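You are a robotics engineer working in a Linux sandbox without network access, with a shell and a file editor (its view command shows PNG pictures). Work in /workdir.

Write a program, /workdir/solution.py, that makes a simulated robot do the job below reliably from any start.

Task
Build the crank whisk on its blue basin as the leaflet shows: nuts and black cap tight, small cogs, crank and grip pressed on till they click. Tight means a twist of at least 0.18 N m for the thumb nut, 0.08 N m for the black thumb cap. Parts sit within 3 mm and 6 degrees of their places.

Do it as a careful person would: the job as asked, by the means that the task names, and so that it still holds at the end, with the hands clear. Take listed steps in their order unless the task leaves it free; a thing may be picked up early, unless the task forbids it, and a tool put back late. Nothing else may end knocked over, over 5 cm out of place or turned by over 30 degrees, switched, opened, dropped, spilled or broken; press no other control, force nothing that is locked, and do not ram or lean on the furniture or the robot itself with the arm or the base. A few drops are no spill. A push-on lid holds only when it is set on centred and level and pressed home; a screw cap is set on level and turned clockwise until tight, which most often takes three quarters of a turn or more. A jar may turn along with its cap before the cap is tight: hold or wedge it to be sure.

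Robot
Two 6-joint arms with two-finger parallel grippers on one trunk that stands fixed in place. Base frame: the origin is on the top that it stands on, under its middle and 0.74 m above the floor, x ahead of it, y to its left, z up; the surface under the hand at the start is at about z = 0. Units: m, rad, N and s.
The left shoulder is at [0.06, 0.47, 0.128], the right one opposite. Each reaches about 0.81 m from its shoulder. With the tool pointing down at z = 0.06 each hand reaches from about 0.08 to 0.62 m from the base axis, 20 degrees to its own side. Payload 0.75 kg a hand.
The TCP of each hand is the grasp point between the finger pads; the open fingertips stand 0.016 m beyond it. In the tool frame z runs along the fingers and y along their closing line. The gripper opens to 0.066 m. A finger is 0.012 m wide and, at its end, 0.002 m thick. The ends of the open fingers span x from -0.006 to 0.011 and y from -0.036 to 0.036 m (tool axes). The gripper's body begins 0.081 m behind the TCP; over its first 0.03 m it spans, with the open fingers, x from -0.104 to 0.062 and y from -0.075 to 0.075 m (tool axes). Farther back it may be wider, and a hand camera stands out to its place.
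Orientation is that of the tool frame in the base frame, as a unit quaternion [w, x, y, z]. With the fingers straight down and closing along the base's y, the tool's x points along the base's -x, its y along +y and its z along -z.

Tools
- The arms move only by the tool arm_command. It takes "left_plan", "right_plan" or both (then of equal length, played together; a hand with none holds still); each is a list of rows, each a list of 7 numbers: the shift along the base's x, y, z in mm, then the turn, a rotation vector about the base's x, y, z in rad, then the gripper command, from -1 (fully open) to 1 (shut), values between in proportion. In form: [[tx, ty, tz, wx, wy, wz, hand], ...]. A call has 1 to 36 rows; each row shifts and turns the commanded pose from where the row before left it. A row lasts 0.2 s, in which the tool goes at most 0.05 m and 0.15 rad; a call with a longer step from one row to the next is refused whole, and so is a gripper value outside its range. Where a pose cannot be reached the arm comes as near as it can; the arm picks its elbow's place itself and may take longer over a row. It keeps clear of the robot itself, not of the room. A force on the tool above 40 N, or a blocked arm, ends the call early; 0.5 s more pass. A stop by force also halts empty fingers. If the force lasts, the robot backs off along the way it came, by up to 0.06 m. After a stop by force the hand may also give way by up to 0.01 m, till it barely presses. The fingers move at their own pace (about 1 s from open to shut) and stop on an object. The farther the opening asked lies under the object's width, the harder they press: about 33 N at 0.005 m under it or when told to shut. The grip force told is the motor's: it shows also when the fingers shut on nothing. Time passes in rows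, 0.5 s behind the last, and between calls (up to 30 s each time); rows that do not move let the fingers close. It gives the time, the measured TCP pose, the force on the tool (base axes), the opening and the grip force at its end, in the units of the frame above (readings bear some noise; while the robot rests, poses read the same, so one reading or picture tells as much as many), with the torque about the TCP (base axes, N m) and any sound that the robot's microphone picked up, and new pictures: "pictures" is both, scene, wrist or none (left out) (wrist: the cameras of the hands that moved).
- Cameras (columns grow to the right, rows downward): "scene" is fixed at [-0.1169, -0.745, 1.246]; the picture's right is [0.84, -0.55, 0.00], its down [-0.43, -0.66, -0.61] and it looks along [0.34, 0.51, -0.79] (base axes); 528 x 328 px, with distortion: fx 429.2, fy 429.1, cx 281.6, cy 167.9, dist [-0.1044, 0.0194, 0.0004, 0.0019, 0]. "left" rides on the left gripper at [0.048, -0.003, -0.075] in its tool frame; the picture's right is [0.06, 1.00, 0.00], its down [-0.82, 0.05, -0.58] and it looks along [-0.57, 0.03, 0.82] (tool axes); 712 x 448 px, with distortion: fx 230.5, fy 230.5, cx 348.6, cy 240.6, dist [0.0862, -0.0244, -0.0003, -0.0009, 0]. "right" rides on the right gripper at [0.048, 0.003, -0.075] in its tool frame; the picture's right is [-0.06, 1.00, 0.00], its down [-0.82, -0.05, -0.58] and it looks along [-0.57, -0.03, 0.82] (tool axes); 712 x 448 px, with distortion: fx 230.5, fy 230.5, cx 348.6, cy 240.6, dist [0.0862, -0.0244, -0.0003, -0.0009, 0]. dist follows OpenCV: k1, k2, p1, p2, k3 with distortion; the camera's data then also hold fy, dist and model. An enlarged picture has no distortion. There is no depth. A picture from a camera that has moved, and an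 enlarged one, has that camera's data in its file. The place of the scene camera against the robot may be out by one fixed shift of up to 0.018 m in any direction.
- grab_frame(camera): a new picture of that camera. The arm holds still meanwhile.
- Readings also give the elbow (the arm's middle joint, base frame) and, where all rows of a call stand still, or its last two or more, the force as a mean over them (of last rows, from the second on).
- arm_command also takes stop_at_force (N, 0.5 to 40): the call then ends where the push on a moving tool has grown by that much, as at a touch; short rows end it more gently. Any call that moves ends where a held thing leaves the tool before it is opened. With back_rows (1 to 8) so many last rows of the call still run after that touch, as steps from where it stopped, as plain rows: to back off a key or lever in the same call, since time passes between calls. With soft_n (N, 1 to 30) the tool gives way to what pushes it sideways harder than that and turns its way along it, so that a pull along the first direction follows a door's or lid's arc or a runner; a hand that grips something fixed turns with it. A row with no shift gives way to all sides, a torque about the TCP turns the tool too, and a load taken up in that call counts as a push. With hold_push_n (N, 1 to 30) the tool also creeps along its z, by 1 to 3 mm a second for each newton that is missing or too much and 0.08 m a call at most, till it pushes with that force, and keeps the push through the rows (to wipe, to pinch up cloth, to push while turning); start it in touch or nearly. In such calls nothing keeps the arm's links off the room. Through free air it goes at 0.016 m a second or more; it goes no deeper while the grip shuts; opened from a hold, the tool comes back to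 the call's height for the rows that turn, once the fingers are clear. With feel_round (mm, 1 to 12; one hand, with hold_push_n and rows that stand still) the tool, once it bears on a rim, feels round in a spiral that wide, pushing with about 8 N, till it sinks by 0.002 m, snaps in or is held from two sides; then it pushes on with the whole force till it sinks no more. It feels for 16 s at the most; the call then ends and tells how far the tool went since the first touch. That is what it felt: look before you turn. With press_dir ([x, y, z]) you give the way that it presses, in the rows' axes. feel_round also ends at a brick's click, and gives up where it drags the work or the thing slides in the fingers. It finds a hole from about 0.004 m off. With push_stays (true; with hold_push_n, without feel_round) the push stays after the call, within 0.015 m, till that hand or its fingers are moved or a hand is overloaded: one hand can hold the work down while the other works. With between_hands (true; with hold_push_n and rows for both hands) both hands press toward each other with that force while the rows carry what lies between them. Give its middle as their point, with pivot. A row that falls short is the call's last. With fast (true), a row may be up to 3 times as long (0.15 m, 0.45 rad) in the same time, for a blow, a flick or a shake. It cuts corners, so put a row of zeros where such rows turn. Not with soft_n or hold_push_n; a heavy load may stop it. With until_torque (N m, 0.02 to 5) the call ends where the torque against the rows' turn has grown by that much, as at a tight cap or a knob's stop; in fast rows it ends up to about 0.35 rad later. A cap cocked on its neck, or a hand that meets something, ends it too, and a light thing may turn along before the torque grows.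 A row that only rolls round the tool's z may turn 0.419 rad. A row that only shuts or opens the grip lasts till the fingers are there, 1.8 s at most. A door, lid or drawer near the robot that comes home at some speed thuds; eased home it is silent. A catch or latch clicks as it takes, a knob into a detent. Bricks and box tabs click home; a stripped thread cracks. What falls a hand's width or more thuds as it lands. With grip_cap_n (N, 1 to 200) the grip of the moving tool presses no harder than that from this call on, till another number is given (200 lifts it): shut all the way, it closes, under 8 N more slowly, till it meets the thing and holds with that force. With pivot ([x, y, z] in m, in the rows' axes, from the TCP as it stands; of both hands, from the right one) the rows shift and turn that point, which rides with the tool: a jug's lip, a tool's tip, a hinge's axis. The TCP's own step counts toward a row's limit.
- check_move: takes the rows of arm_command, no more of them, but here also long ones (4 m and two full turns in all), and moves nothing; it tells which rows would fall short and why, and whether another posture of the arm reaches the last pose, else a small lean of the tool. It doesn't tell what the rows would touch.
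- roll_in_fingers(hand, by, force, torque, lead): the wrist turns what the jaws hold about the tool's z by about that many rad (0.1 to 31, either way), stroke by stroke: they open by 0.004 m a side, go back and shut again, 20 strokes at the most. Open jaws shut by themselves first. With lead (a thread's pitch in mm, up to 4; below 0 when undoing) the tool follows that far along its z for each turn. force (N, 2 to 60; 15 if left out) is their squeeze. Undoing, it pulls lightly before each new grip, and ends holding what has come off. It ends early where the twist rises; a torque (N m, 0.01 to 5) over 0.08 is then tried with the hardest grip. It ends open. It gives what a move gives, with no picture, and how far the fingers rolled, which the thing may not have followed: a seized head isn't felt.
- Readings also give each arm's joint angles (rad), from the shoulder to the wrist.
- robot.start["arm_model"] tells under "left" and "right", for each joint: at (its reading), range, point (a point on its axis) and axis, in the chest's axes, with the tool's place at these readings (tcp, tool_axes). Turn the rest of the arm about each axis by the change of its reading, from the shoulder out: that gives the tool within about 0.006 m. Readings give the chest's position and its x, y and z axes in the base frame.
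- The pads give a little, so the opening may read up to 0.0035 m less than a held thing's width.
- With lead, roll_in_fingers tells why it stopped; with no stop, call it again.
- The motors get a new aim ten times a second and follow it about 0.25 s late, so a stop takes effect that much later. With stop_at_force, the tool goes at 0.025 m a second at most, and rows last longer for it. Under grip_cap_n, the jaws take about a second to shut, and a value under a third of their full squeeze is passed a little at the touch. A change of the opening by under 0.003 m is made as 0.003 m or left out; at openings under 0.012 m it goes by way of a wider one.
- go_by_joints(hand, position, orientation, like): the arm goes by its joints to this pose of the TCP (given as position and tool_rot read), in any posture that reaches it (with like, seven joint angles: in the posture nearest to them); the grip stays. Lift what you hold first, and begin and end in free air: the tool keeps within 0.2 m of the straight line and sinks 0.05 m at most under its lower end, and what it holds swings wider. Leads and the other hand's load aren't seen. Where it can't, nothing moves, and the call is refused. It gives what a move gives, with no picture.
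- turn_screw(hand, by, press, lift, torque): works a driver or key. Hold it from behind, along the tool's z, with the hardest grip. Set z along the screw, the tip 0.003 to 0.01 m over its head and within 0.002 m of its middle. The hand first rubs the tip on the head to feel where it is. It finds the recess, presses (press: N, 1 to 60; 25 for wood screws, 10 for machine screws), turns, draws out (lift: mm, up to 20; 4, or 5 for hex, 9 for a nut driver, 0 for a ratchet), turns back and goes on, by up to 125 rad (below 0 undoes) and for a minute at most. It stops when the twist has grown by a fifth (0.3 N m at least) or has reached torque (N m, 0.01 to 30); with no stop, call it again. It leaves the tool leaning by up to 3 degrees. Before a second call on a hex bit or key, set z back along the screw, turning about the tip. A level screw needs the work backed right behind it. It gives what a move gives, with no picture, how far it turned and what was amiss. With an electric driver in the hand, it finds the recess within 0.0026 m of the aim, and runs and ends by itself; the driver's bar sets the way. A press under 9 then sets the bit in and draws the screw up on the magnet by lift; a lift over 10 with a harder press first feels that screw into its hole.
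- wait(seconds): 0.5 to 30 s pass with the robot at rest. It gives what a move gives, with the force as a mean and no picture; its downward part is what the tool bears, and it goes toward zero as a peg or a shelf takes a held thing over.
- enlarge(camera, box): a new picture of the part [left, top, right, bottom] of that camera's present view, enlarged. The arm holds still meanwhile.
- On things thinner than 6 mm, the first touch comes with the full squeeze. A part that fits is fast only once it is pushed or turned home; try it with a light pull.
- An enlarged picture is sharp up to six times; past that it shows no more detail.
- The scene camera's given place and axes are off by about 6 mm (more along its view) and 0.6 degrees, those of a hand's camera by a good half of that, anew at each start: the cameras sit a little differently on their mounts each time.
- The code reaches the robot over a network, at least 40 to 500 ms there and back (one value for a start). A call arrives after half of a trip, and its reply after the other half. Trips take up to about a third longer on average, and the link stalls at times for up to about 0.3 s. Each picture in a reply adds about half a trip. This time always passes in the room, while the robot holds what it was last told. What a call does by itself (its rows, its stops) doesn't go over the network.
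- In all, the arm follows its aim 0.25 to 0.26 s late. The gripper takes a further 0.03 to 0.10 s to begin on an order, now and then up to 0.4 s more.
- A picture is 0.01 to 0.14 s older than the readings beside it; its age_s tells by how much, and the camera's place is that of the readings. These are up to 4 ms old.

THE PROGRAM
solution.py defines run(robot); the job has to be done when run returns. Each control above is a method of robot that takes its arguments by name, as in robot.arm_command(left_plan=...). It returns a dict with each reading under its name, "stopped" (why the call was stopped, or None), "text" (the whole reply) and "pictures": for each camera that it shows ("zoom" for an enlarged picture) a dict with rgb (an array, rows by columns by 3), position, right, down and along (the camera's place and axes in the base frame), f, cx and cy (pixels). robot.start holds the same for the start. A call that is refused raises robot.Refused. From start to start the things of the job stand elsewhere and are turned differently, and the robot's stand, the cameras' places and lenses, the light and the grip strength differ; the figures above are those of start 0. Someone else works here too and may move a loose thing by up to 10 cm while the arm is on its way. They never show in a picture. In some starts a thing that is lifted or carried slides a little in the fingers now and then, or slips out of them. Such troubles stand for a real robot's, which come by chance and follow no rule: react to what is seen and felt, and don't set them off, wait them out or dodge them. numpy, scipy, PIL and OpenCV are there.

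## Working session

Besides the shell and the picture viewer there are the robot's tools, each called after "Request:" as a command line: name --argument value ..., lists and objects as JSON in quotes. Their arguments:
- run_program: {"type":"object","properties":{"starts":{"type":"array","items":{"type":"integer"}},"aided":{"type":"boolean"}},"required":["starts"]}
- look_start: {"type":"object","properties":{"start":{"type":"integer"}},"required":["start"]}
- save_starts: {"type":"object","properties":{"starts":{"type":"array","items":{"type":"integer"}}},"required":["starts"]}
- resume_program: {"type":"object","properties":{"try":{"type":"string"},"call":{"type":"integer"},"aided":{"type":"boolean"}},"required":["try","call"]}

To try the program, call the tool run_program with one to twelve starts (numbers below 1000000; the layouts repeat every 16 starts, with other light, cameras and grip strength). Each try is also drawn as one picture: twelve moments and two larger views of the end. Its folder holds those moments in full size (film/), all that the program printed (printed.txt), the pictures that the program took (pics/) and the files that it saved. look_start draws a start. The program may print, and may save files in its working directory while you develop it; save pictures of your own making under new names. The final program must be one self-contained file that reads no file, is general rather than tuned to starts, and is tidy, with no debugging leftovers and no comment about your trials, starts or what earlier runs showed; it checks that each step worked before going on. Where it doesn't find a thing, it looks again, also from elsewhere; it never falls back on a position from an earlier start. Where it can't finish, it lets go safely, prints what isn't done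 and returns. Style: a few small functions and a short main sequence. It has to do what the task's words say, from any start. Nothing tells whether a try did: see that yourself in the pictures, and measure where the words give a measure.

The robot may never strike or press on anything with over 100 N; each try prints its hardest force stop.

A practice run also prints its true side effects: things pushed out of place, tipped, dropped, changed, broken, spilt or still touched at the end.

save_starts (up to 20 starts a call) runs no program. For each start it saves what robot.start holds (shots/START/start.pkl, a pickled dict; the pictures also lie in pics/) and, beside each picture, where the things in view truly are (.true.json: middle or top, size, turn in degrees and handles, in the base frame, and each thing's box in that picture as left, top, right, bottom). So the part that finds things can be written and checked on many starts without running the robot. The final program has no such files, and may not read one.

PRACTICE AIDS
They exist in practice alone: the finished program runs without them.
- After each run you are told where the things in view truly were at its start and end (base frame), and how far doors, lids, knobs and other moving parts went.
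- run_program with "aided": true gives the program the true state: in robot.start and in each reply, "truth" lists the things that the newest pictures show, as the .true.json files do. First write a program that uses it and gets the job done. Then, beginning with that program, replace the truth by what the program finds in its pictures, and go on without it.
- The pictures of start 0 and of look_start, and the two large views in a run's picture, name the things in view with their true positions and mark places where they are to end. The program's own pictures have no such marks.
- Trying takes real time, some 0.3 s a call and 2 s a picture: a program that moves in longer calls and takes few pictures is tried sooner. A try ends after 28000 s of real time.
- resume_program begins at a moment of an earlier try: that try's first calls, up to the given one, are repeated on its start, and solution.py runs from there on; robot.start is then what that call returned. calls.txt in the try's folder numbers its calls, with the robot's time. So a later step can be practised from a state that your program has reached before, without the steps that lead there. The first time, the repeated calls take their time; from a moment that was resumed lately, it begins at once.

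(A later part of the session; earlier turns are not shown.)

```bash
cd /workdir; cat dev/see.py dev/work.py dev/find.py
```

```text
from move import *  # DEV

# ---------------------------------------------------------------- finding the basin

def grid(reach, step):
    axis = np.arange(-int(reach / step), int(reach / step) + 1) * step
    return np.stack(np.meshgrid(axis, axis, 0), -1).reshape(-1, 3)

def cube(middle, reach):
    return middle + reach * np.r_[np.eye(3), -np.eye(3)]

def near(T0, mm, rad):
    return lambda T: gap(T, T0) / np.repeat([mm, rad], 3)

def best_fit(shape, starts, views, reach, prior=None):
    return max((fit(shape, T, views, reach, prior) for T in starts), key=lambda found: found[1])

def spot_bench(view, middle):
    """The best fit of basin and board in a view, anywhere round that middle."""
    rim, shifts = ring(76, BOARD_TOP + RIM, n=48), middle + grid(250, 5)
    scores = view.match(rim + shifts[:, None], np.cross(Z, rim), 2)
    starts = []
    for k in best_few(shifts, scores, 4, 25):
        turned = pose(shifts[k], about(Z, np.radians(np.arange(-90, 90, 3))))
        P, D = view.edges(BENCH, turned[30])
        moves = turned @ inv(turned[30])
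        T = raised(turned[view.match(apply(moves, P), D @ np.swapaxes(moves[:, :3, :3], 1, 2), 3).argmax()], BOARD_TOP)
        starts.append(raised(fit(BASIN.shape, T, [view], 12, near(T, 30, .06))[0], -BOARD_TOP))
    return best_fit(BENCH, starts, [view], 12)

def sight_bench(arm, reach):
    arm.settle()
    view = arm.look(BENCH.points)
    starts = [raised(fit(BASIN.shape, pose(Z * BOARD_TOP), [view], reach, near(pose(Z * BOARD_TOP), reach, .04))[0], -BOARD_TOP), pose()]
    seen, score, H = best_fit(BENCH, starts, [view], reach, near(pose(), reach, reach / 300))
    log('sight', arm.side, round(score, 2), gap(seen, pose()) * [1, 1, 1, 57, 57, 57]); keep(view, [(BENCH, seen)], 'sight')  # DEV
    if score > .5:
        arm.calibrate(view, seen, pose(), H)

def sight_fingers(arm):
    arm.set_jaws(30)
    arm.stay(2)
    fingers, T = Shape(*jaws(arm.width, FINGER_TIP), spacing=.7), arm.tool()
    view = arm.look(apply(T, fingers.points))
    view.screens = []
    seen = best_fit(fingers, T @ pose(cube(0, 3)), [view], 5, near(T, 5, .02))[0]
    seen, score, H = fit(fingers, seen, [view], 1, near(T, 5, .02))
    log('fingers', arm.side, round(score, 2), gap(inv(T) @ seen, pose()) * [1, 1, 1, 57, 57, 57]); keep(view, [(fingers, seen)], 'fingers')  # DEV
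    if score > .5:
        arm.calibrate(view, seen, None, H)
    arm.grip = -1

def get_bearings(arm):
    """Find the basin, and learn from views of it how the arm's readings are off."""
    for middle in ([320, 0, 0], [320, 200, 0], [320, -200, 0], [200, 0, 0]):
        arm.follow(np.linspace(arm.q, arm.joints(arm.facing(middle + 80 * Z, 330, .55)), 8))
        arm.settle()
        view = arm.look(middle + grid(300, 150))
        seen, score, H = spot_bench(view, np.array(middle))
        log('bench', score, seen[:3, 3]); keep(view, [(BENCH, seen)], 'bench')  # DEV
        if score > .55:
            break
    else:
        raise Failed('the basin is not to be seen')
    level = pose(seen[:3, 3] * [1, 1, 0], about(Z, np.arctan2(seen[1, 0], seen[0, 0])))
    arm.base, view.T = inv(level) @ arm.base, inv(level) @ view.T
    arm.calibrate(view, inv(level) @ seen, pose(), np.kron(np.eye(2), level[:3, :3].T) @ H @ np.kron(np.eye(2), level[:3, :3]))
    own = np.sign(arm.base[1, 3])
    for k, (x, y, lean, swing, roll) in enumerate((
            (0, 0, .5, 0, .9), (0, 0, .75, .4, -.2), (0, 0, .6, -.5, 0), (0, 0, .5, 0, -1.2), (-60, 120, .1, 0, -.4),
            (-60, 120, .5, -.9, .8), (-100, 150, .15, 0, 1.3), (-100, 170, .1, 0, 0), (0, 0, .4, 0, 0))):
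        T = arm.facing(np.array([x, y * own, 60]), 290, lean, swing * own, roll * own)
        arm.follow(np.linspace(arm.q, np.clip(arm.joints(T), *LIMITS), 8))
        sight_bench(arm, 20 if len(arm.sightings) < 4 else 8)
        if k in (4, 7):
            sight_fingers(arm)
    log('errors', arm.errors[:3], np.degrees(arm.errors[3:11]), arm.errors[11:14], np.degrees(arm.errors[14:]), arm.last_misfit)  # DEV
from see import *  # DEV

# ---------------------------------------------------------------- the work place

SEEN = .42      # the share of a part's edges that has to show where it is taken to be

class Shop:
    """The arms, and all that they know of the room."""
    def __init__(self, robot):
        self.arms = [Arm(robot, side) for side in ('left', 'right')]
        self.basin = Part(BASIN, pose(Z * BOARD_TOP), pose())
        self.leaflet = Part(LEAFLET, pose([283, -270, 0]))
        self.parts = [self.basin, self.leaflet]

    def things(self):
        """The parts, and the arms' pedestals with the mast between them."""
        feet = [(arm.base[:3, 3] + arm.errors[:3]) * [1, 1, 0] for arm in self.arms]
        return [*self.parts, *(Part(PEDESTAL, pose(foot)) for foot in feet), Part(MAST, pose(np.mean(feet, 0)))]

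    def cloud(self, but=None):
        return np.float32(np.concatenate([p.dots for p in self.things() if p is not but]))

    def fitted(self, kind=None):
        return [p for p in self.parts if p.seat is not None and kind in (None, p.kind)]

    def screens(self, part, *more):
        return [(p.kind.shape, p.T) for p in self.parts
                if p not in (part, *more) and norm(p.middle - part.middle) < p.kind.radius + part.kind.radius + 40]

def spin(T, T0):
    """How far T is turned from T0 about its own z."""
    M = T0[:3, :3].T @ T[:3, :3]
    return np.arctan2(M[1, 0] - M[0, 1], M[0, 0] + M[1, 1])

def shifted(view, kind, guesses, reach):
    """The guesses at a part's pose, each shifted within reach to where it matches the view best: (match, pose), best first."""
    ray = apply(guesses[0], kind.middle) - view.T[:3, 3]
    pixel = norm(ray) / view.f
    level = int(np.clip(np.log2(max(reach / 5, .5) / pixel), 1, 4))
    side = unit(np.cross(view.T[:3, 1], ray))
    shifts = grid(reach, pixel * 2 ** level) @ [side, np.cross(unit(ray), side), Z]
    ranked = []
    for T in guesses:
        P, D = view.edges(kind.shape, T, 100)
        scores = view.match(P + shifts[:, None], D, level) if len(P) > 10 else [-1]
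        ranked.append((np.max(scores), pose(shifts[np.argmax(scores)]) @ T))
    return sorted(ranked, key=lambda guess: -guess[0])

def refine(view, kind, starts, reach, prior):
    """The best fit of a part from these starts, with its teeth or wires in step, and the share of its edges that show."""
    phases = pose(R=about(Z, np.arange(3 if kind.folds > 2 else 1) * 2 * np.pi / 3 / kind.folds))
    T = best_fit(kind.shape, starts, [view], max(reach / 3.5, 1), prior)[0]
    return best_fit(kind.shape, T @ phases, [view], 1, prior)[:2]

def observe(shop, arm, part, reach, held=None, turns=np.eye(3)[None]):
    """Look at a part near its last pose, or in the hand, and note where it is. Tells whether it was seen."""
    kind = part.kind
    arm.settle()
    if held is not None:
        part.T = arm.tool() @ held
    guesses = part.T @ pose(R=turns)
    view = arm.look(np.r_[apply(guesses, kind.dots[::5]).reshape(-1, 3), cube(part.middle, max(kind.radius * (kind.radius < 40) + reach + 4, 30))], shop.screens(part))
    anchor = kind.middle * (len(turns) == 1)
    prior = lambda T: np.r_[(apply(T, anchor) - apply(part.T, anchor)) / reach, (T[:3, 2] - part.T[:3, 2]) / .1]
    T, score = refine(view, kind, [guesses[0], *(T for _, T in shifted(view, kind, guesses, reach)[:3])], reach, prior)
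    log('  see', kind.name, round(score, 2), 'at', T[:3, 3], 'moved', gap(T, part.T) * [1, 1, 1, 57, 57, 57], truth_of(arm, kind, T)); keep(view, [(kind.shape, T)], kind.name.split()[-1])  # DEV
    if score > SEEN:
        part.T = T @ pose(R=about(Z, -spin(T, part.T) * kind.round))
    return score > SEEN

def observe_crank(shop, arm):
    """It turns freely on its post."""
    return observe(shop, arm, shop.fitted(CRANK)[0], 1.5, turns=about(Z, np.radians(np.r_[0:40:2.5, -40:0:2.5])))

def observe_whisk(shop, arm, reach):
    """Look at the basin with what is built on it, and move all of that to where it shows."""
    frame, basin = [p for p in shop.fitted() if p.kind in FRAME], shop.basin.T
    shape = Shape(*(apply(inv(basin) @ p.T, body) for p in frame for body in p.kind.bodies), spacing=1.5)
    view = arm.look(apply(basin, shape.points[::20]), shop.screens(*frame))
    prior = lambda T: np.r_[gap(T, basin)[:2] / reach, (T[2, 3] - BOARD_TOP) / 2, T[:2, 2] / .006]
    T = max((fit(shape, basin, [view], r, prior) for r in (1, reach)), key=lambda found: found[1])[0]
    T, score, H = fit(shape, T, [view], 1, prior)
    log('  see whisk', round(score, 2), 'at', T[:3, 3], 'moved', gap(T, basin) * [1, 1, 1, 57, 57, 57], truth_of(arm, BASIN, T)); keep(view, [(shape, T)], 'whisk')  # DEV
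    if score > SEEN:
        level = pose(apply(T, Z * RIM) - Z * RIM, about(Z, spin(T, pose())))
        for part in shop.fitted():
            part.T = level @ inv(basin) @ part.T
    return score > SEEN

# ---------------------------------------------------------------- choosing a grasp

PAD = np.array([2.5, 0, 11])        # the point of the jaws that holds a part
ROOM = 7                            # kept free at either side of it while they come

def grasps(kind):
    """Tool poses in the part's frame, the part's width between the jaws, and the tool's lean from its axis."""
    found = [(pose(point, about(Z, way) @ about(Y, lean) @ DOWN) @ pose(-PAD), width, lean)
             for point, width, ways in kind.holds for way in ways for lean in np.radians(np.arange(-120, 121, 7.5))]
    return map(np.array, zip(*found))

def strain(arm, T):
    """How awkward these tool poses are for the arm."""
    q = arm.joints(T)
    slack = np.minimum(q - LIMITS[0], LIMITS[1] - q)
    lean = np.arccos(np.clip(-T[..., 2, 2], -1, 1))
    return (np.maximum(2.5 - slack / [.1, .1, .22, .1, .15, .1], 0) ** 2).sum(-1) + .08 * q[..., 5] ** 2 + 2 * lean ** 2 + 1e3 * (slack.min(-1) < .02)

def squeeze(T, widths, cloud, wanted):
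    """How tight it is round the hand at the wanted ones of these tool poses."""
    cost = np.full(wanted.shape, 1e3)
    for width in np.unique(widths):
        chosen = wanted & (widths == width)
        if chosen.any():
            _, first, back = np.unique(T[chosen].round(2) + 0., axis=0, return_index=True, return_inverse=True)
            free = hand(min(width, OPEN)).clearance(T[chosen][first], cloud)[back.ravel()]
            cost[chosen] = np.maximum(3 - free / 2, 0) ** 2 + 1e3 * (free < -2.5)
    return cost

def choose(shop, part, goals, lift, arms, chance=0.):
    """The easiest way to bring the part to one of the goals: cost, arm, grasp, width and the goal's index."""
    G, widths, leans = grasps(part.kind)
    take, put, options = part.T @ G, goals[:, None] @ G, []
    for arm in arms:
        first = np.maximum(strain(arm, take), strain(arm, take @ pose(Z * -35))) + 2 * leans ** 2
        first += squeeze(take, widths + 2 * ROOM, shop.cloud(), first < 40)
        k = np.flatnonzero(first < 40)
        if len(k):
            cost = first[k] + np.maximum(strain(arm, put[:, k]), strain(arm, raised(put[:, k], lift)))
            cost += squeeze(put[:, k], widths[k] + 8, shop.cloud(part), cost < min(cost.min() + 25, 100))
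            cost += np.random.exponential(1, cost.shape) * chance
            goal, j = np.unravel_index(cost.argmin(), cost.shape)
            options.append((cost.min(), arm, G[k[j]], widths[k[j]], goal))
    return min(options, key=lambda option: option[0], default=(np.inf, None, None, None, None))
from work import *  # DEV

# ---------------------------------------------------------------- searching the table

PATCHES = [np.array([x, y, 15]) for x, y in (
    (0, 150), (170, 200), (0, 430), (-200, 150), (0, -150), (50, -430), (-200, -150), (-130, -450),
    (-130, 450), (200, 450), (280, 120), (220, -500), (-340, 190), (-340, -190))]
PATCH = grid(1, 1) * [125, 190, 0]
COMPASS = ring(1, 0, n=12)[:, :2].T

def vantage(shop, arm, P, distance, chance=0.):
    """A pose from which the camera looks down on P, with the long side of its picture along the board."""
    lean, swing = (g.ravel() for g in np.meshgrid(np.linspace(0, 1.1, 12), np.linspace(-3, 3, 25)))
    T = np.concatenate([arm.facing(P, distance, lean, swing, arm.heading(P) + half) for half in (0, np.pi)])
    cost = strain(arm, T) + chance * np.random.exponential(1, len(T))
    best = np.argsort(cost)[:60]
    return T[best[np.argmin(cost[best] + np.maximum(25 - hand(OPEN).clearance(T[best], shop.cloud()), 0))]]

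def detail(view, P):
    """Where the picture is sharp, leaving out the board's edges. P: the point of the table in each pixel."""
    fine, coarse = (cv2.GaussianBlur(view.levels[0], None, s) for s in (1, 2.2))
    beyond = off_board(P)
    (down, right), (dv, du) = np.gradient(fine, axis=(0, 1)), unit(np.dstack(np.gradient(beyond))).transpose(2, 0, 1)[..., None]
    return np.where(abs(beyond) < 14, norm(right * dv - down * du, axis=2) > .035, norm(fine - coarse, axis=2) > .05)

def spots(shop, view):
    """Detail that nothing known explains, the largest first: each spot's outline, and whether all of it is in sight."""
    P = view.ground(np.dstack(np.indices(view.rgb.shape[:2])[::-1]) * 1., 6)
    mm = view.f / apply(inv(view.T), P[len(P) // 2].mean(0))[2]
    unseen = view.covered(view.screens[:1], 8) | np.pad(np.zeros(np.subtract(P.shape[:2], 6), bool), 3, constant_values=True)
    known = view.covered([(p.kind.shape, p.T) for p in shop.things()], 3 * mm + 3)
    table = (abs(P[..., :2] + [30, 0]) < [400, 590]).all(-1)
    sharp = cv2.morphologyEx(np.uint8(detail(view, P) & table & ~unseen & ~known), cv2.MORPH_OPEN, np.ones((2, 2)))
    labels = cv2.connectedComponents(cv2.dilate(sharp, disc(5 * mm)))[1]
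    sizes, taken, found = np.bincount(labels[sharp > 0]), np.zeros_like(sharp), []
    for label in np.argsort(-sizes)[:(sizes > 40 * mm).sum()]:
        uv = cv2.convexHull(np.int32(np.argwhere((labels == label) & (sharp > 0))[:, ::-1]))[:, 0]
        outline = view.ground(uv * 1., 20)
        if np.ptp(outline[:, :2] @ COMPASS, axis=0).min() > 13 and not taken[uv[:, 1], uv[:, 0]].all():
            found.append((outline, not unseen[labels == label].any()))
        cv2.fillConvexPoly(taken, uv, 1)
    return found

def tint(kind, colours):
    """How much these colours are that of the kind."""
    return np.exp(-.5 * (((colours - kind.colour) / [.55, .14, .26]) ** 2).sum(-1))

def merit(view, part, mask):
    """How much of the edges in the mask the part explains, and how right its colour is."""
    strength = (np.array(np.gradient(view.levels[0], axis=(0, 1))) ** 2).sum((0, 3))
    weight, own = mask * strength ** 2 / (strength ** 2 + .05 ** 4), np.zeros_like(mask)
    own[tuple(np.int32(view.pixels(view.edges(part.kind.shape, part.T, 2000)[0])).T[::-1])] = 1
    faces = np.float32(view.pixels(apply(part.T, part.kind.shape.faces.mean(1))))
    colours = cv2.remap(view.levels[0], faces[None], None, cv2.INTER_NEAREST)
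    return (weight * cv2.dilate(own, disc(3))).sum() / (weight.sum() + 1e-6) + tint(part.kind, colours).mean() / 3

def supports(outline):
    """The levels and slopes on which a part with this outline may lie."""
    beyond = off_board(outline)
    if beyond.min() > 8 or beyond.max() < -8:
        return [(BOARD_TOP * (beyond.max() < 0), 0 * X)]
    middle = outline.mean(0)
    outward = np.sign(middle) * np.eye(3)[(abs(middle) - BOARD.max((0, 1)))[:2].argmax()]
    return [(BOARD_TOP, 0 * X), *((0, slope * np.cross(Z, outward)) for slope in (0, .2, .4, .6, .8))]

def guesses(view, kind, uv, posture, level, slope):
    """The poses, turned about the upright, that fill the outline uv best, and by how much (mm) the best one misses it."""
    R = turn(slope) @ about(Z, np.radians(np.arange(0, 360, 8))) @ posture
    dots = (kind.dots - kind.middle) @ np.swapaxes(R, 1, 2)
    centre, height = (uv.min(0) + uv.max(0)) / 2, level - dots[..., 2].min(1)
    seen = view.pixels(view.ground(centre, height)[:, None] + dots)
    shift = centre - (seen.min(1) + seen.max(1)) / 2
    middles = view.ground(centre + shift, height)
    misfit = abs(((seen + shift[:, None]) @ COMPASS).max(1) - (uv @ COMPASS).max(0)).mean(1)
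    best = np.argsort(misfit)[:3 if kind.round and abs(posture[2, 2]) > .99 and kind.radius < 40 else 12]
    return misfit.min() * norm(middles[0] - view.T[:3, 3]) / view.f, pose(middles - R @ kind.middle, R)[best]

def resting(kind, guess, play):
    """The prior of a part that lies on the ground, tilted like the guess."""
    def prior(T):
        up, was = ([norm(A[2, :2]), A[2, 2]] if kind.round else A[2, :3] for A in (T, guess))
        return np.r_[over_ground(apply(T, kind.dots)).min() / 3, np.subtract(up, was) / play]
    return prior

def identify(view, outline):
    """The part that best explains a spot, and how well it does."""
    mask = cv2.fillConvexPoly(np.zeros(view.rgb.shape[:2], np.uint8), np.int32(view.pixels(outline)), 1)
    ways, found, grounds = [], [(0, None)], supports(outline)
    for kind in STEPS:
        own = cv2.morphologyEx(mask * (tint(kind, view.levels[0]) > .2), cv2.MORPH_OPEN, disc(1))
        if own.sum() > .1 * mask.sum():
            uv = cv2.convexHull(cv2.findNonZero(own if norm(kind.colour[1:]) > .5 else mask))[:, 0] * 1.
            ways += [(*guesses(view, kind, uv, posture, *ground), kind) for posture in kind.postures for ground in grounds]
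    for kind in {way[2] for way in ways}:
        least = min(way[0] for way in ways if way[2] is kind or norm(way[2].colour[1:]) < .5 > norm(kind.colour[1:]))
        best = [(shifted(view, kind, poses, 4 + 1.5 * least)[:2], poses[0]) for misfit, poses, k in ways
                if k is kind and misfit < 1.5 * least + 3]
        for starts, guess in sorted(best, key=lambda way: -way[0][0][0] - (way[1][2, 2] > .99))[:6]:
            prior = resting(kind, guess, .02 if guess[2, 2] > .99 else .1)
            T, score = refine(view, kind, [T for _, T in starts], 4 + 1.5 * least, prior)
            found.append((score + merit(view, Part(kind, T), mask) + T[2, 2] / 12, Part(kind, T)))
            found[-1][1].info = (round(score, 2), round(float(found[-1][0]), 2), round(least, 1), round(np.degrees(np.arccos(np.clip(T[2, 2], -1, 1)))))  # DEV
    identify.all = found  # DEV
    return max(found, key=lambda option: option[0])
```

```bash
cd /workdir; cat dev/act.py dev/aided.py dev/dbg.py dev/sol_aided.py dev/sol_survey.py dev/sv.py
```

```text
from work import *  # DEV

# ---------------------------------------------------------------- fine moves

SHOULDER, WRIST, ROLL = np.eye(6)[1], np.eye(6)[3:], np.eye(6)[5]

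def lever(arm):
    return norm((arm.tool()[:3, 3] - arm.base[:3, 3])[:2])

def aim(arm, held, goal, above, tolerance, span=10):
    """Stand so that a dip of the shoulder brings the pose `held`, which rides with the tool, down to the goal.

    The big joints stick and jump by millimetres, so the wrist makes up for what they leave."""
    def miss(q):
        return gap(arm.tool(q) @ held, goal)[..., [0, 1, 2, 5]] * [1, 1, 1, span]

    ideal, free = arm.joints(goal @ inv(held)), np.r_[[SHOULDER], WRIST]
    for k in range(9):
        dipped = np.where(abs(ideal - arm.q) > [2.5 / lever(arm), 9, .01, 9, 9, 9], ideal, arm.q)
        for _ in range(3):
            J = (miss(dipped + 1e-4 * free) - miss(dipped)).T * 1e4
            dipped -= np.linalg.solve(J.T @ J + 25 * np.eye(4), J.T @ miss(dipped)) @ free
        rise = (dipped[1] - arm.q[1]) * lever(arm) - above
        level = abs(rise) < 1.2 + above / 6 + k / 8
        left = norm(miss(np.r_[arm.q[0], dipped[1], arm.q[2:]])[[0, 1, 3]])
        if level and left < tolerance * (1 + k / 8) or k == 8:
            break
        arm.follow([np.r_[dipped[0], arm.q[1] + (not level) * rise / lever(arm), dipped[2:]]], .3)
    log('    aim', k, left, 'above', miss(arm.q)[2])  # DEV

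def dip(arm, by):
    """Lower the tool by the shoulder alone."""
    arm.follow([arm.q + SHOULDER * by / lever(arm)], .1)

def wiggle(arm, held, goal, radius, span):
    """Circle the held part about the goal's axis by the wrist alone, so that the arm keeps bearing down."""
    def miss(q):
        return gap(arm.tool(q) @ held, goal)[..., [0, 1, 5]] * [1, 1, span]

    J = (miss(arm.q + 1e-4 * WRIST) - miss(arm.q)).T * 1e4
    t = np.linspace(0, 4 * np.pi, 17)
    circle = radius * np.c_[np.cos(t), np.sin(t), np.sin(1.5 * t) * .7] * (t < t[-1])[:, None]
    path = arm.q + np.linalg.solve(J.T @ J + 25 * np.eye(3), J.T @ (circle - np.clip(miss(arm.q), -2, 2)).T).T @ WRIST
    arm.follow(path, .12)

# ---------------------------------------------------------------- taking and setting on

def take(shop, arm, part, G, width):
    """Grasp the part and lift it. Gives its pose in the hand."""
    come_to(shop, arm, part, G, width)
    held = inv(arm.tool()) @ part.T
    arm.set_jaws(0)
    log('  width', arm.width, arm.reply[arm.side + '_grasp_force'], 'held0', held[:3, 3])  # DEV
    if abs(arm.width - width + 2) > 4:
        let_go(arm, arm.width)
        raise Failed(f'the {part.kind.name} is not well in the hand')
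    arm.slide(raised(arm.tool(), 30), .4)
    return in_hand(shop, arm, part, held, 4)

def come_to(shop, arm, part, G, width):
    """Bring the open jaws round the part."""
    for other in shop.arms:
        if other is not arm:
            rest(shop, other)
    opening = min(width + 2 * ROOM, OPEN)
    arm.grip = 1 - 2 * opening / OPEN
    planned = part.T @ G @ pose(PAD)

    def grasp():
        now = part.T @ G @ pose(PAD)
        return pose(now[:3, 3], about(Z, gap(now, planned)[5]) @ planned[:3, :3]) @ pose(-PAD)

    travel(arm, grasp() @ pose(Z * -40), shop.cloud(), hand(opening))
    for reach, back in ((8, 22), (2, 2)):
        if not observe(shop, arm, part, reach):
            raise Failed(f'the {part.kind.name} is not where it was')
        arm.slide(grasp() @ pose(Z * -back), .4)
    aim(arm, pose(PAD), grasp() @ pose(PAD), 0, 1.3, part.kind.radius / 2)

def in_hand(shop, arm, part, held, reach):
    if arm.width < 3 or not observe(shop, arm, part, reach, held):
        raise Failed(f'the {part.kind.name} has slipped')
    held = inv(arm.tool()) @ part.T
    log('  held', held[:3, 3], held[:3, 2], 'width', arm.width)  # DEV
    return held

def find_base(shop, arm, base, reach):
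    """Look at what the next part goes on."""
    if not observe_whisk(shop, arm, reach) or base.kind is CRANK and not observe_crank(shop, arm):
        raise Failed('the whisk is not where it was')

def let_go(arm, width):
    arm.set_jaws(max(width + 8, 15))
    arm.relax()
    arm.slide(arm.tool() @ pose(Z * -35), .4)

def rest(shop, arm):
    if norm(arm.q - PARKED) > .2:
        travel(arm, arm.tool(PARKED), shop.cloud())

def lower(arm, held, goal, kind, span):
    """Let the part down over its pin, with a wiggle wherever it catches. Tells whether it came to rest in its place."""
    wiggles, lowest = 0, np.inf
    for _ in range(40):
        height = (arm.tool() @ held - goal)[2, 3]
        bears = (arm.order - arm.q)[1] > .002 + .002 * wiggles
        wiggles, lowest = (0, height) if height < lowest - 3 else (wiggles, lowest)
        log('  lower', wiggles, gap(arm.tool() @ held, goal) * [1, 1, 1, 57, 57, 57], 'lead', ((arm.order - arm.q) * 1000).round())  # DEV
        if height < kind.rest + (2.5 if bears else 0) or wiggles == 5:
            return wiggles < 5
        if bears:
            wiggles += 1
            wiggle(arm, held, goal, .5 + .4 * wiggles, span)
        elif height > kind.narrow - 6 or height < kind.rest + 4 or wiggles:
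            dip(arm, 4)
        else:
            arm.slide(raised(arm.tool(), -min(8, height - kind.rest)), .2)
    return False

def set_on(shop, arm, part, held, base, seat):
    """Bring the held part over its seat on the base and let it down there."""
    kind, span = part.kind, part.kind.radius * (not part.kind.round) + 10
    travel(arm, raised(base.T @ seat, kind.clear) @ inv(held), shop.cloud(part), hand(arm.width, apply(held, kind.dots)))
    for attempt in range(4):
        held = in_hand(shop, arm, part, held, 3)
        find_base(shop, arm, base, 6)
        arm.slide(raised(base.T @ seat, kind.narrow + 8) @ inv(held), .3)
        held = in_hand(shop, arm, part, held, 1.5)
        find_base(shop, arm, base, 2)
        aim(arm, held, raised(base.T @ seat, kind.narrow), 5, .7, span)
        if lower(arm, held, base.T @ seat, kind, span):
            return in_hand(shop, arm, part, held, 3)
        arm.relax()
        arm.slide(raised(arm.tool(), kind.narrow + 10 - (arm.tool() @ held - base.T @ seat)[2, 3]), .3)
    raise Failed(f'the {kind.name} does not go on')

def press(arm):
    """Push the held part down till it clicks. Tells whether it has."""
    for force in (18, 26, 32):
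        if not arm.clicked:
            arm.stay(6, hold_push_n=force, press_dir=[0, 0, -1])
            log('  press', force, arm.clicked, arm.reply[arm.side + '_force'])  # DEV
    arm.relax()
    return arm.clicked

# ---------------------------------------------------------------- screwing

def strokes(shop, part):
    """The arm that can turn the part best, and the tool's poses over one stroke, in a frame at the part's foot."""
    (point, width, _), options = part.kind.holds[0], []
    for arm in shop.arms:
        for lean in np.radians([0, 6, 9, 12, 15, 18, 22]):
            swings = np.linspace(2.5, -2.5, 41)
            G = pose(point, about(Z, arm.heading(part.middle) + swings) @ about(Y, -lean) @ DOWN) @ pose(Z * -PAD[2])
            T = pose(part.T[:3, 3]) @ G
            good = (arm.slack(T) > .2) & (hand(width + 8).clearance(T, shop.cloud(part)) > 1)
            reach = int(np.cumprod(good[20:] & good[20::-1]).sum())
            options.append((reach - 12 * lean, arm, G[21 - reach:20 + reach]))
    return max(options, key=lambda option: option[0])[1:]

def tighten(shop, part):
    """Turn the part clockwise, stroke by stroke, till it holds well over its torque."""
    arm, G = strokes(shop, part)
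    kind, width, base = part.kind, part.kind.holds[0][1], shop.fitted(part.kind.on)[0]
    log('TIGHTEN', arm.side, len(G), G[0, :3, 2])  # DEV
    come_to(shop, arm, part, inv(part.T) @ pose(part.T[:3, 3]) @ G[0], width)
    for stroke in range(40):
        aim(arm, pose(Z * PAD[2]), pose(part.T[:3, 3]) @ G[0] @ pose(Z * PAD[2]), 0, .8, 1)
        arm.relax()
        arm.set_jaws(0)
        path = arm.joints(pose(part.T[:3, 3]) @ G)
        path = arm.q + (path - path[0]) * (ROLL if G[0, 2, 2] < -.9999 else 1)
        stopped = not arm.follow(path, .35 if G[0, 2, 2] < -.9999 else .8, until_torque=kind.torque + .03)
        log('  stroke', stroke, arm.q[5], arm.width, (arm.q - path[-1]) * 1000, arm.reply[arm.side + '_wrist_torque'])  # DEV
        if stopped:
            arm.relax()
            for _ in range(12):
                axis = pose(part.T[:3, 3], about(Z, -.025)) @ pose(-part.T[:3, 3])
                arm.follow([arm.q + ROLL * .025], .2)
                log('    twist', arm.q[5], (arm.order - arm.q)[5], arm.reply[arm.side + '_wrist_torque'])  # DEV
                if arm.reply[arm.side + '_wrist_torque'][2] > 2 * kind.torque + .08:
                    break
        arm.set_jaws(width + 10)
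        arm.relax()
        arm.follow(path[:np.argmin(norm(path - arm.q, axis=1)) + 1][::-1])
        observe_whisk(shop, arm, 4)
        observe(shop, arm, part, 3)
        log('  NUT', gap(part.T, base.T @ part.seat)[:5] * [1, 1, 1, 57, 57], 'basin', gap(shop.basin.T, pose(Z * 12))[[0, 1, 5]] * [1, 1, 57])  # DEV
        if stopped:
            break
    let_go(arm, width)

def mount(shop, part, seat):
    kind = part.kind
    base = shop.fitted(kind.on)[0]
    seats = seat @ pose(R=about(Z, kind.ways))
    cost, arm, G, width, k = choose(shop, part, base.T @ seats, kind.clear, shop.arms)
    log('MOUNT', kind.name, cost, arm and arm.side, G[:3, 2], arm.joints(base.T @ seats[k] @ G))  # DEV
    held = take(shop, arm, part, G, width)
    turned = seats[k] @ pose(R=about(Z, spin(G @ held, pose()) * kind.round))
    arm.clicked = False
    held = set_on(shop, arm, part, held, base, turned)
    log('  on', gap(part.T, base.T @ turned) * [1, 1, 1, 57, 57, 57])  # DEV
    home = not kind.clicks or press(arm)
    let_go(arm, width)
    find_base(shop, arm, base, 6)
    part.T = raised(base.T @ turned, kind.rest * (not kind.clicks or not home))
    seen = observe(shop, arm, part, 4)
    off = gap(part.T, base.T @ turned)
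    log('  seated', seen, home, off * [1, 1, 1, 57, 57, 57])  # DEV
    if not (seen and home and norm(off[:2]) < 3 and off[2] < kind.rest + 3):
        raise Failed(f'the {kind.name} is not in its place')
    part.seat, part.T = seat, raised(base.T @ turned, off[2] * bool(kind.torque))

def align_crank(shop):
    """Bring the crank back along the bridge: the jaws close in on its grip from both sides."""
    (bridge,), (crank,), (grip,) = (shop.fitted(kind) for kind in (BRIDGE, CRANK, GRIP))
    G = pose(GRIP.seats[0][:3, 3] + Z * 29, about(Y, .2) @ DOWN @ about(Z, np.pi)) @ pose(-PAD)
    arm = min(shop.arms, key=lambda arm: strain(arm, crank.T @ G))
    for _ in range(8):
        arm.grip = -1
        travel(arm, raised(crank.T @ G, 35), shop.cloud(), hand(OPEN))
        find_base(shop, arm, crank, 6)
        grip.T = crank.T @ grip.seat
        off = spin(crank.T, bridge.T @ crank.seat)
        log('CRANK off', off * 57, arm.side, arm.q)  # DEV
        if abs(off) < .035:
            return
        goal = crank.T @ pose(R=about(Z, -np.clip(off, -.22, .22))) @ G
        arm.slide(raised(goal, 25))
        arm.slide(raised(goal, 2), .3)
        aim(arm, pose(PAD), goal @ pose(PAD), 0, .8)
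        arm.set_jaws(0)
        arm.set_jaws(OPEN)
        arm.slide(raised(goal, 35))
        crank.T = goal @ inv(G)
    raise Failed('the crank does not stay along the bridge')
from act import *
def aided_parts(shop, robot):
    STATE['room'] = room_frame(robot.start['truth']); Ri = inv(STATE['room']); a0 = np.arctan2(Ri[1, 0], Ri[0, 0])
    for t in robot.start['truth']:
        for kind in STEPS:
            if KNAME[kind.name] == t['name']:
                c = apply(Ri, np.array(t['centre']) * 1000); yaw = np.radians(t['yaw']) + a0 + (np.pi / 2 if kind in (BRIDGE, HOUSING, GUARD) else 0)
                R = about(Z, yaw) @ about(Y, np.radians(t['tilt']))
                p = Part(kind, pose(c - R @ kind.middle, R)); p.t = t; shop.parts.append(p)
def view_pose(shop, arm, P, distance):
    rng = np.random.default_rng(0); N = 300; lean = rng.uniform(0, 1.1, N); sw = rng.uniform(-1.5, 1.5, N)
    T = arm.facing(P, distance, lean, sw, -sw); c = strain(arm, T) + sw ** 2; k = np.argsort(c)[:40]
    c = c[k] + np.maximum(20 - hand(OPEN).clearance(T[k], shop.cloud()), 0)
    return T[k[c.argmin()]]
def aided_orient(shop, part):
    kind, t = part.kind, part.t
    if t['tilt'] < 5 and kind not in (GUARD, CRANK): return
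    arm = shop.arms[int(part.middle[1] < 0)]; c = part.middle
    travel(arm, view_pose(shop, arm, c, 200), shop.cloud())
    arm.settle()
    v = arm.look(cube(c, kind.radius + 10), shop.screens(part))
    yaw = np.arctan2(part.T[1, 0], part.T[0, 0]) if t['tilt'] < 5 else np.radians(t['yaw'])
    if t['tilt'] < 5: Rs = about(Z, yaw + np.array([0, np.pi]))
    elif len(kind.ways) > 2: Rs = about(Z, ANY_WAY) @ about(Y, np.radians(t['tilt']))
    else: Rs = np.array([about(Z, a) @ about(Y, np.radians(t['tilt'])) @ about(Z, yaw - a + b) for a in ANY_WAY[::2] for b in ANY_WAY[::6]])
    res = []
    for R in Rs:
        T = pose(c - R @ kind.middle, R); res.append(fit(kind.shape, T, [v], 4, lambda A: np.r_[(apply(A, kind.middle) - c) / 1.5, gap(A, T)[3:] / .15], 1))
    part.T, score, _ = max(res, key=lambda f: f[1]); log('orient', kind.name, score, part.T[:3, 2], t['yaw'], t['tilt']); keep(v, [(kind.shape, part.T)], 'orient')
def begin(robot):
    shop = restore(robot, Shop, Arm, Part, [BASIN] + STEPS)
    if shop: return shop
    shop = Shop(Spy(robot))
    for a in shop.arms: a.park()
    for a in shop.arms[::-1]:
        get_bearings(a); a.park()
    aided_parts(shop, robot)
    for p in shop.parts[1:]:
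        aided_orient(shop, p)
    for a in shop.arms: rest(shop, a)
    checkpoint(shop, 'begun')
    return shop
def load(pattern):
    import glob
    d = pickle.load(open(glob.glob(pattern)[0], 'rb')); shop = Shop.__new__(Shop); shop.arms = []
    for ad in d['arms']:
        a = Arm.__new__(Arm); a.__dict__.update(ad); shop.arms.append(a)
    shop.parts = []
    for n, pd in d['parts']:
        p = Part.__new__(Part); p.__dict__.update(pd); p.kind = {k.name: k for k in [BASIN] + STEPS}[n]; shop.parts.append(p)
    shop.basin = shop.parts[0]
    return shop
import numpy as np, cv2, pickle, os
np.set_printoptions(precision=2, suppress=True, linewidth=220)
STATE = dict(n=0, robot=None, quiet=False)
def log(*a):
    if STATE['quiet']: return
    with open('log.txt', 'a') as f: print(*[round(x, 3) if isinstance(x, (float, np.floating)) else x for x in a], file=f)
def overlay(v, items):
    im = v.rgb.copy()
    for it, c in zip(items, [(0, 255, 0), (255, 0, 255), (0, 255, 255), (255, 255, 0)] * 9):
        P, D = v.edges(it[0], it[1], most=1500)
        u = np.round(v.pixels(P)).astype(int)
        im[u[:, 1], u[:, 0]] = c
    return im
def keep(v, items, tag):
    if STATE['quiet']: return
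    STATE['n'] += 1
    os.makedirs('k', exist_ok=True)
    cv2.imwrite(f"k/{STATE['n']:04d}_{tag}.jpg", overlay(v, items)[:, :, ::-1], [cv2.IMWRITE_JPEG_QUALITY, 90])
    log(f"   [k{STATE['n']}]")
def pack(v, **k):
    return dict(png=cv2.imencode('.png', v.rgb)[1], f=v.f, centre=v.centre, T=v.T, q=getattr(v, 'q', None), tool=v.screens[0][1] if v.screens else None, **k)
NAMES = {'whisk bridge': 'bridge', 'wire beater': 'beater', 'splash guard': 'guard', 'drive cog': 'drive', 'cog housing': 'housing', 'small cog': 'cog', 'thumb nut': 'nut', 'crank arm': 'crank', 'black thumb cap': 'cap', 'crank grip': 'grip'}
def truths(robot):
    """name, centre in the room's frame, record"""
    T = robot.start['truth']; b = [t for t in T if 'basin' in t['name']][0]
    a = np.radians(b['yaw'] + 90); R = np.array([[np.cos(a), np.sin(a), 0], [-np.sin(a), np.cos(a), 0], [0, 0, 1]])
    return [(NAMES[t['name']], R @ (np.array(t['centre']) - np.array(b['centre']) * [1, 1, 0]) * 1000, t) for t in T if t['name'] in NAMES]
def extra(r):
    import re
    return ' | '.join(l for l in r['text'].split('\n') if not re.match(r'(left_|right_|chest |t: |(left|right) joints allow|truth|stops so far[^|]*N$|$)', l))[:500]
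def room_frame(truth):
    b = [t for t in truth if 'basin' in t['name']][0]
    a = np.radians(b['yaw'] + 90); T = np.eye(4)
    T[:3, :3] = [[np.cos(a), -np.sin(a), 0], [np.sin(a), np.cos(a), 0], [0, 0, 1]]; T[:2, 3] = np.array(b['centre'][:2]) * 1000
    return T
KNAME = {'bridge': 'whisk bridge', 'beater': 'wire beater', 'guard': 'splash guard', 'drive cog': 'drive cog', 'housing': 'cog housing', 'small cog': 'small cog', 'thumb nut': 'thumb nut', 'crank': 'crank arm', 'thumb cap': 'black thumb cap', 'grip': 'crank grip', 'basin': 'eared whisking basin'}
def truth_of(arm, kind, T):
    tr = STATE.get('truth')
    if not tr or 'room' not in STATE: return ''
    c = T[:3, :3] @ kind.middle + T[:3, 3]; Ri = np.linalg.inv(STATE['room'])
    C = [(Ri[:3, :3] @ (np.array(t['centre']) * 1000) + Ri[:3, 3], t) for t in tr if t['name'] == KNAME[kind.name]]
    if not C: return ''
    p, t = min(C, key=lambda e: np.linalg.norm(e[0] - c))
    return f"| err {c - p} tilt {np.degrees(np.arccos(np.clip(T[2, 2], -1, 1))):.1f}/{t['tilt']} yaw {t['yaw']}"
class Spy:
    """counts calls, keeps the newest truth"""
    def __init__(self, robot, n=0):
        self.r, self.start, self.Refused, self.n, self.t = robot, robot.start, robot.Refused, n, robot.start.get('t', 0)
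    def __getattr__(self, name):
        f = getattr(self.r, name)
        def call(**k):
            self.n += 1
            r = f(**k)
            self.t = r.get('t', self.t)
            if r.get('truth'): STATE['truth'] = r['truth']
            return r
        return call
def checkpoint(shop, tag):
    spy = shop.arms[0].robot
    r = spy.wait(seconds=.5)
    keepers = [(a.robot, a.reply) for a in shop.arms]
    for a in shop.arms: a.robot, a.reply = None, None
    os.makedirs('ck', exist_ok=True)
    pickle.dump(dict(arms=[a.__dict__ for a in shop.arms], parts=[(p.kind.name, {k: v for k, v in p.__dict__.items() if k != 'kind'}) for p in shop.parts], room=STATE.get('room'), n=spy.n),
                open(f"ck/{r['t']:.1f}_{r['left_position'][0]:.3f}.pkl", 'wb'))
    for a, k in zip(shop.arms, keepers): a.robot, a.reply = k
    log(f'== CK {tag} call {spy.n} t {r["t"]}')
def restore(robot, Shop, Arm, Part, kinds):
    import glob
    s = robot.start
    if s.get('t', 0) < 1: return None
    st = os.getcwd().split('_')[-1]
    fs = sorted(glob.glob(f"/workdir/runs/*_{st}/ck/*.pkl"), key=lambda f: (abs(float(os.path.basename(f).split('_')[0]) - s['t']), -os.path.getmtime(f)))
    d = pickle.load(open(fs[0], 'rb')); log('restored', fs[0], s['t'])
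    shop = Shop.__new__(Shop); shop.arms = []; spy = Spy(robot, d['n'])
    for ad in d['arms']:
        a = Arm.__new__(Arm); a.__dict__.update(ad); a.robot = spy; a.read(s); shop.arms.append(a)
        a.clicked = False
        if 'sure' not in ad: a.order, a.sure = a.q, False
    shop.parts = []
    for n, pd in d['parts']:
        p = Part.__new__(Part); p.__dict__.update(pd); p.kind = {k.name: k for k in kinds}[n]; shop.parts.append(p)
    shop.basin = shop.parts[0]
    if d['room'] is not None: STATE['room'] = d['room']
    return shop
import sys; sys.path.insert(0,'/workdir/dev')
from aided import *
def run(robot):
    shop = begin(robot)
    for kind in STEPS:
        for seat in kind.seats:
            if not any(np.allclose(p.seat, seat) for p in shop.fitted(kind)):
                part = min((p for p in shop.parts if p.kind is kind and p.seat is None), key=lambda p: norm(p.middle - seat[:3, 3]))
                for attempt in range(3):
                    try:
                        mount(shop, part, seat); break
                    except Failed as why:
                        log('FAILED', why)
                        if 'not well' not in str(why) and 'its place' not in str(why): raise
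                checkpoint(shop, 'done ' + kind.name)
        for part in shop.fitted(kind):
            if kind.torque and not hasattr(part, 'tight'):
                tighten(shop, part); part.tight = True
                checkpoint(shop, 'tight ' + kind.name)
    align_crank(shop)
    for a in shop.arms: rest(shop, a)
import sys; sys.path.insert(0,'/workdir/dev')
from aided import *
from find import *
import traceback, time
def run(robot):
    try:
        t0 = time.process_time()
        shop = Shop(Spy(robot))
        for a in shop.arms: a.park()
        for a in shop.arms[::-1]:
            get_bearings(a); a.park()
        log('cpu', time.process_time() - t0)
        STATE['room'] = room_frame(robot.start['truth']); Ri = inv(STATE['room'])
        checkpoint(shop, 'calibrated')
        data = []
        for k, P in enumerate(PATCHES):
            arm = shop.arms[int(P[1] < 0)]
            if k == 6: rest(shop, shop.arms[0])
            travel(arm, vantage(shop, arm, P, 400), shop.cloud())
            arm.settle()
            v = arm.look(P + grid(1, 1) * PATCH)
            truth = STATE['truth']
            data.append(pack(v, tag='patch', k=k, side=arm.side, width=arm.width, truth=truth))
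            for t in truth:
                c = apply(Ri, np.array(t['centre']) * 1000)
                if t['name'] in NAMES and (abs(c - P)[:2] < PATCH[:2] + 10).all():
                    kind = [x for x in STEPS if KNAME[x.name] == t['name']][0]
                    z = arm.look(cube(c + np.random.normal(0, 5, 3), kind.radius + 22))
                    data.append(pack(z, tag='zoom', k=k, side=arm.side, width=arm.width, t=t, truth=STATE['truth']))
        rest(shop, shop.arms[1])
        pickle.dump(dict(data=data, room=STATE['room'], truth=robot.start['truth']), open('survey.pkl', 'wb'))
    except Exception:
        log(traceback.format_exc()); print('EXC')
import sys; sys.path.insert(0,'/workdir/dev')
from aided import *
from find import *
import glob
from mont import mont
STATE['quiet']=True
RUNS={int(d.split('start')[1]):d for d in glob.glob('/workdir/runs/029_*')+glob.glob('/workdir/runs/030_*')}
def unpack(d):
    v=View(cv2.imdecode(d['png'],1),d['f'],d['centre'],d['T'],[(Shape(*jaws(d['width'],FINGER_HULL),spacing=20),d['tool'])]); v.q=d['q']; return v
def survey(st):
    S=pickle.load(open(RUNS[st]+'/survey.pkl','rb')); shop=load(RUNS[st]+'/ck/*.pkl')
    shop.leaflet=Part(LEAFLET,pose([283,-270,0])); shop.parts=[shop.basin,shop.leaflet]
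    T0=shop.leaflet.T; shop.leaflet.T=best_fit(LEAFLET.shape,pose(np.outer(np.arange(-80,81,16),Y))@T0,[unpack(d) for d in S['data'] if d['tag']=='patch' and d['k'] in (7,8)],8,lambda T: gap(T,T0)/[10,200,2,.01,.01,.03])[0]
    Ri=inv(S['room']); things={}
    for tr in [S['truth']]+[d['truth'] for d in S['data']]:
        for t in tr:
            if t['name'] in NAMES:
                c=apply(Ri,np.array(t['centre'])*1000)
                if not any(k[0]==t['name'] and norm(c-things[k][1])<25 for k in things): things[(t['name'],len(things))]=([x for x in STEPS if KNAME[x.name]==t['name']][0],c,t)
    return shop,S['data'],list(things.values())
```

```bash
cd /workdir; ls runs | tail -30; ls shots | head -40; cat dev/lg.sh dev/py dev/mont.py; cat /tmp/t4.py
```

```text
021_start0
021_start27
022_start0
023_start27
024_start27
025_start27
026_start0
026_start27
027_start0
027_start27
028_start0
028_start27
028_start4
028_start6
029_start16
029_start17
029_start18
029_start19
029_start20
029_start21
029_start22
029_start23
030_start24
030_start25
030_start26
030_start28
030_start29
030_start30
030_start31
030_start43
0
1
10
11
12
13
14
15
2
3
4
5
6
7
8
9
#!/bin/bash
# lg.sh START [PATTERN]: newest log of that start
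f=$(ls -d /workdir/runs/*_start$1 | tail -1)/log.txt
grep -v '^   \[k\|^sight' $f | sed -e 's/  */ /g; s/\[ /[/g; s/ sd \[[^]]*\]//' | grep -E "${2:-.}" | cut -c1-${3:-190}
#!/bin/bash
OMP_NUM_THREADS=1 OPENBLAS_NUM_THREADS=1 PYTHONPATH=/workdir/dev:$PYTHONPATH python "$@"
import sys,glob
from PIL import Image,ImageDraw
def mont(fs,cols=3,w=534,out='/tmp/m.png',flip=True,label=True):
    ims=[Image.open(f).convert('RGB') if isinstance(f,str) else Image.fromarray(f) for f in fs]
    h=int(w*ims[0].height/ims[0].width)
    W=Image.new('RGB',(w*cols,h*((len(ims)+cols-1)//cols)))
    for i,im in enumerate(ims):
        if flip: im=im.rotate(180)
        im=im.resize((w,h),Image.LANCZOS)
        if label: ImageDraw.Draw(im).text((3,3),fs[i].split('/')[-1] if isinstance(fs[i],str) else str(i),fill=(255,255,0))
        W.paste(im,((i%cols)*w,(i//cols)*h))
    W.save(out)
if __name__=='__main__':
    mont(sys.argv[4:],int(sys.argv[1]),int(sys.argv[2]),flip=sys.argv[3]=='1')
from sv import *
import time
ims=[]; rows=[]
for st in [int(a) for a in sys.argv[1:]] or sorted(RUNS):
    shop,data,things=survey(st); t0=time.time(); n=0
    Ri=inv(pickle.load(open(RUNS[st]+'/survey.pkl','rb'))['room'])
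    for d in data:
        v=unpack(d)
        if d['tag']=='patch': S=spots(shop,v); pv=v; continue
        c=apply(Ri,np.array(d['t']['centre'])*1000); t=d['t']
        O=[o for o,w in S if w and cv2.pointPolygonTest(np.int32(pv.pixels(o)),tuple(map(float,pv.pixels(c))),True)>-8]
        if not O or norm((O[0].min(0)+O[0].max(0))/2-pv.ground(pv.pixels(c),20))>22: continue
        n+=1; s,p=identify(v,O[0]); tilt=np.degrees(np.arccos(np.clip(p.T[2,2],-1,1))) if p else 0
        ok=p is not None and KNAME[p.kind.name]==t['name'] and norm(p.middle-c)<7 and abs(tilt-t['tilt'])<10
        second=max([0]+[f[0] for f in identify.all[1:] if f[1].kind is not p.kind or norm(f[1].T[:3,2]-p.T[:3,2])>.5])
        rows.append((NAMES[t['name']],ok,s,second))
        if not ok or s-second<.06:
            print(st,d['k'],NAMES[t['name']],t['tilt'],'OK' if ok else 'BAD',p and (p.middle-c).round(),round(tilt),[(f[1].kind.name[-5:],*map(float,f[1].info)) for f in sorted(identify.all[1:],key=lambda f:-f[0])[:2]])
            if not ok: ims.append(overlay(v,[(p.kind.shape,p.T)] if p else []))
    tt=round(time.time()-t0,1)
for k in NAMES.values():
    r=np.array([x[1:] for x in rows if x[0]==k],float)
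    if len(r): print(k,len(r),int(r[:,0].sum()),'min',r[r[:,0]>0,1].min().round(2),'med',np.median(r[:,1]).round(2),'second',r[:,2].max().round(2))
if ims: mont(ims[:16],4,400,out='/tmp/m%s.png'%sys.argv[1])
print(tt)
```

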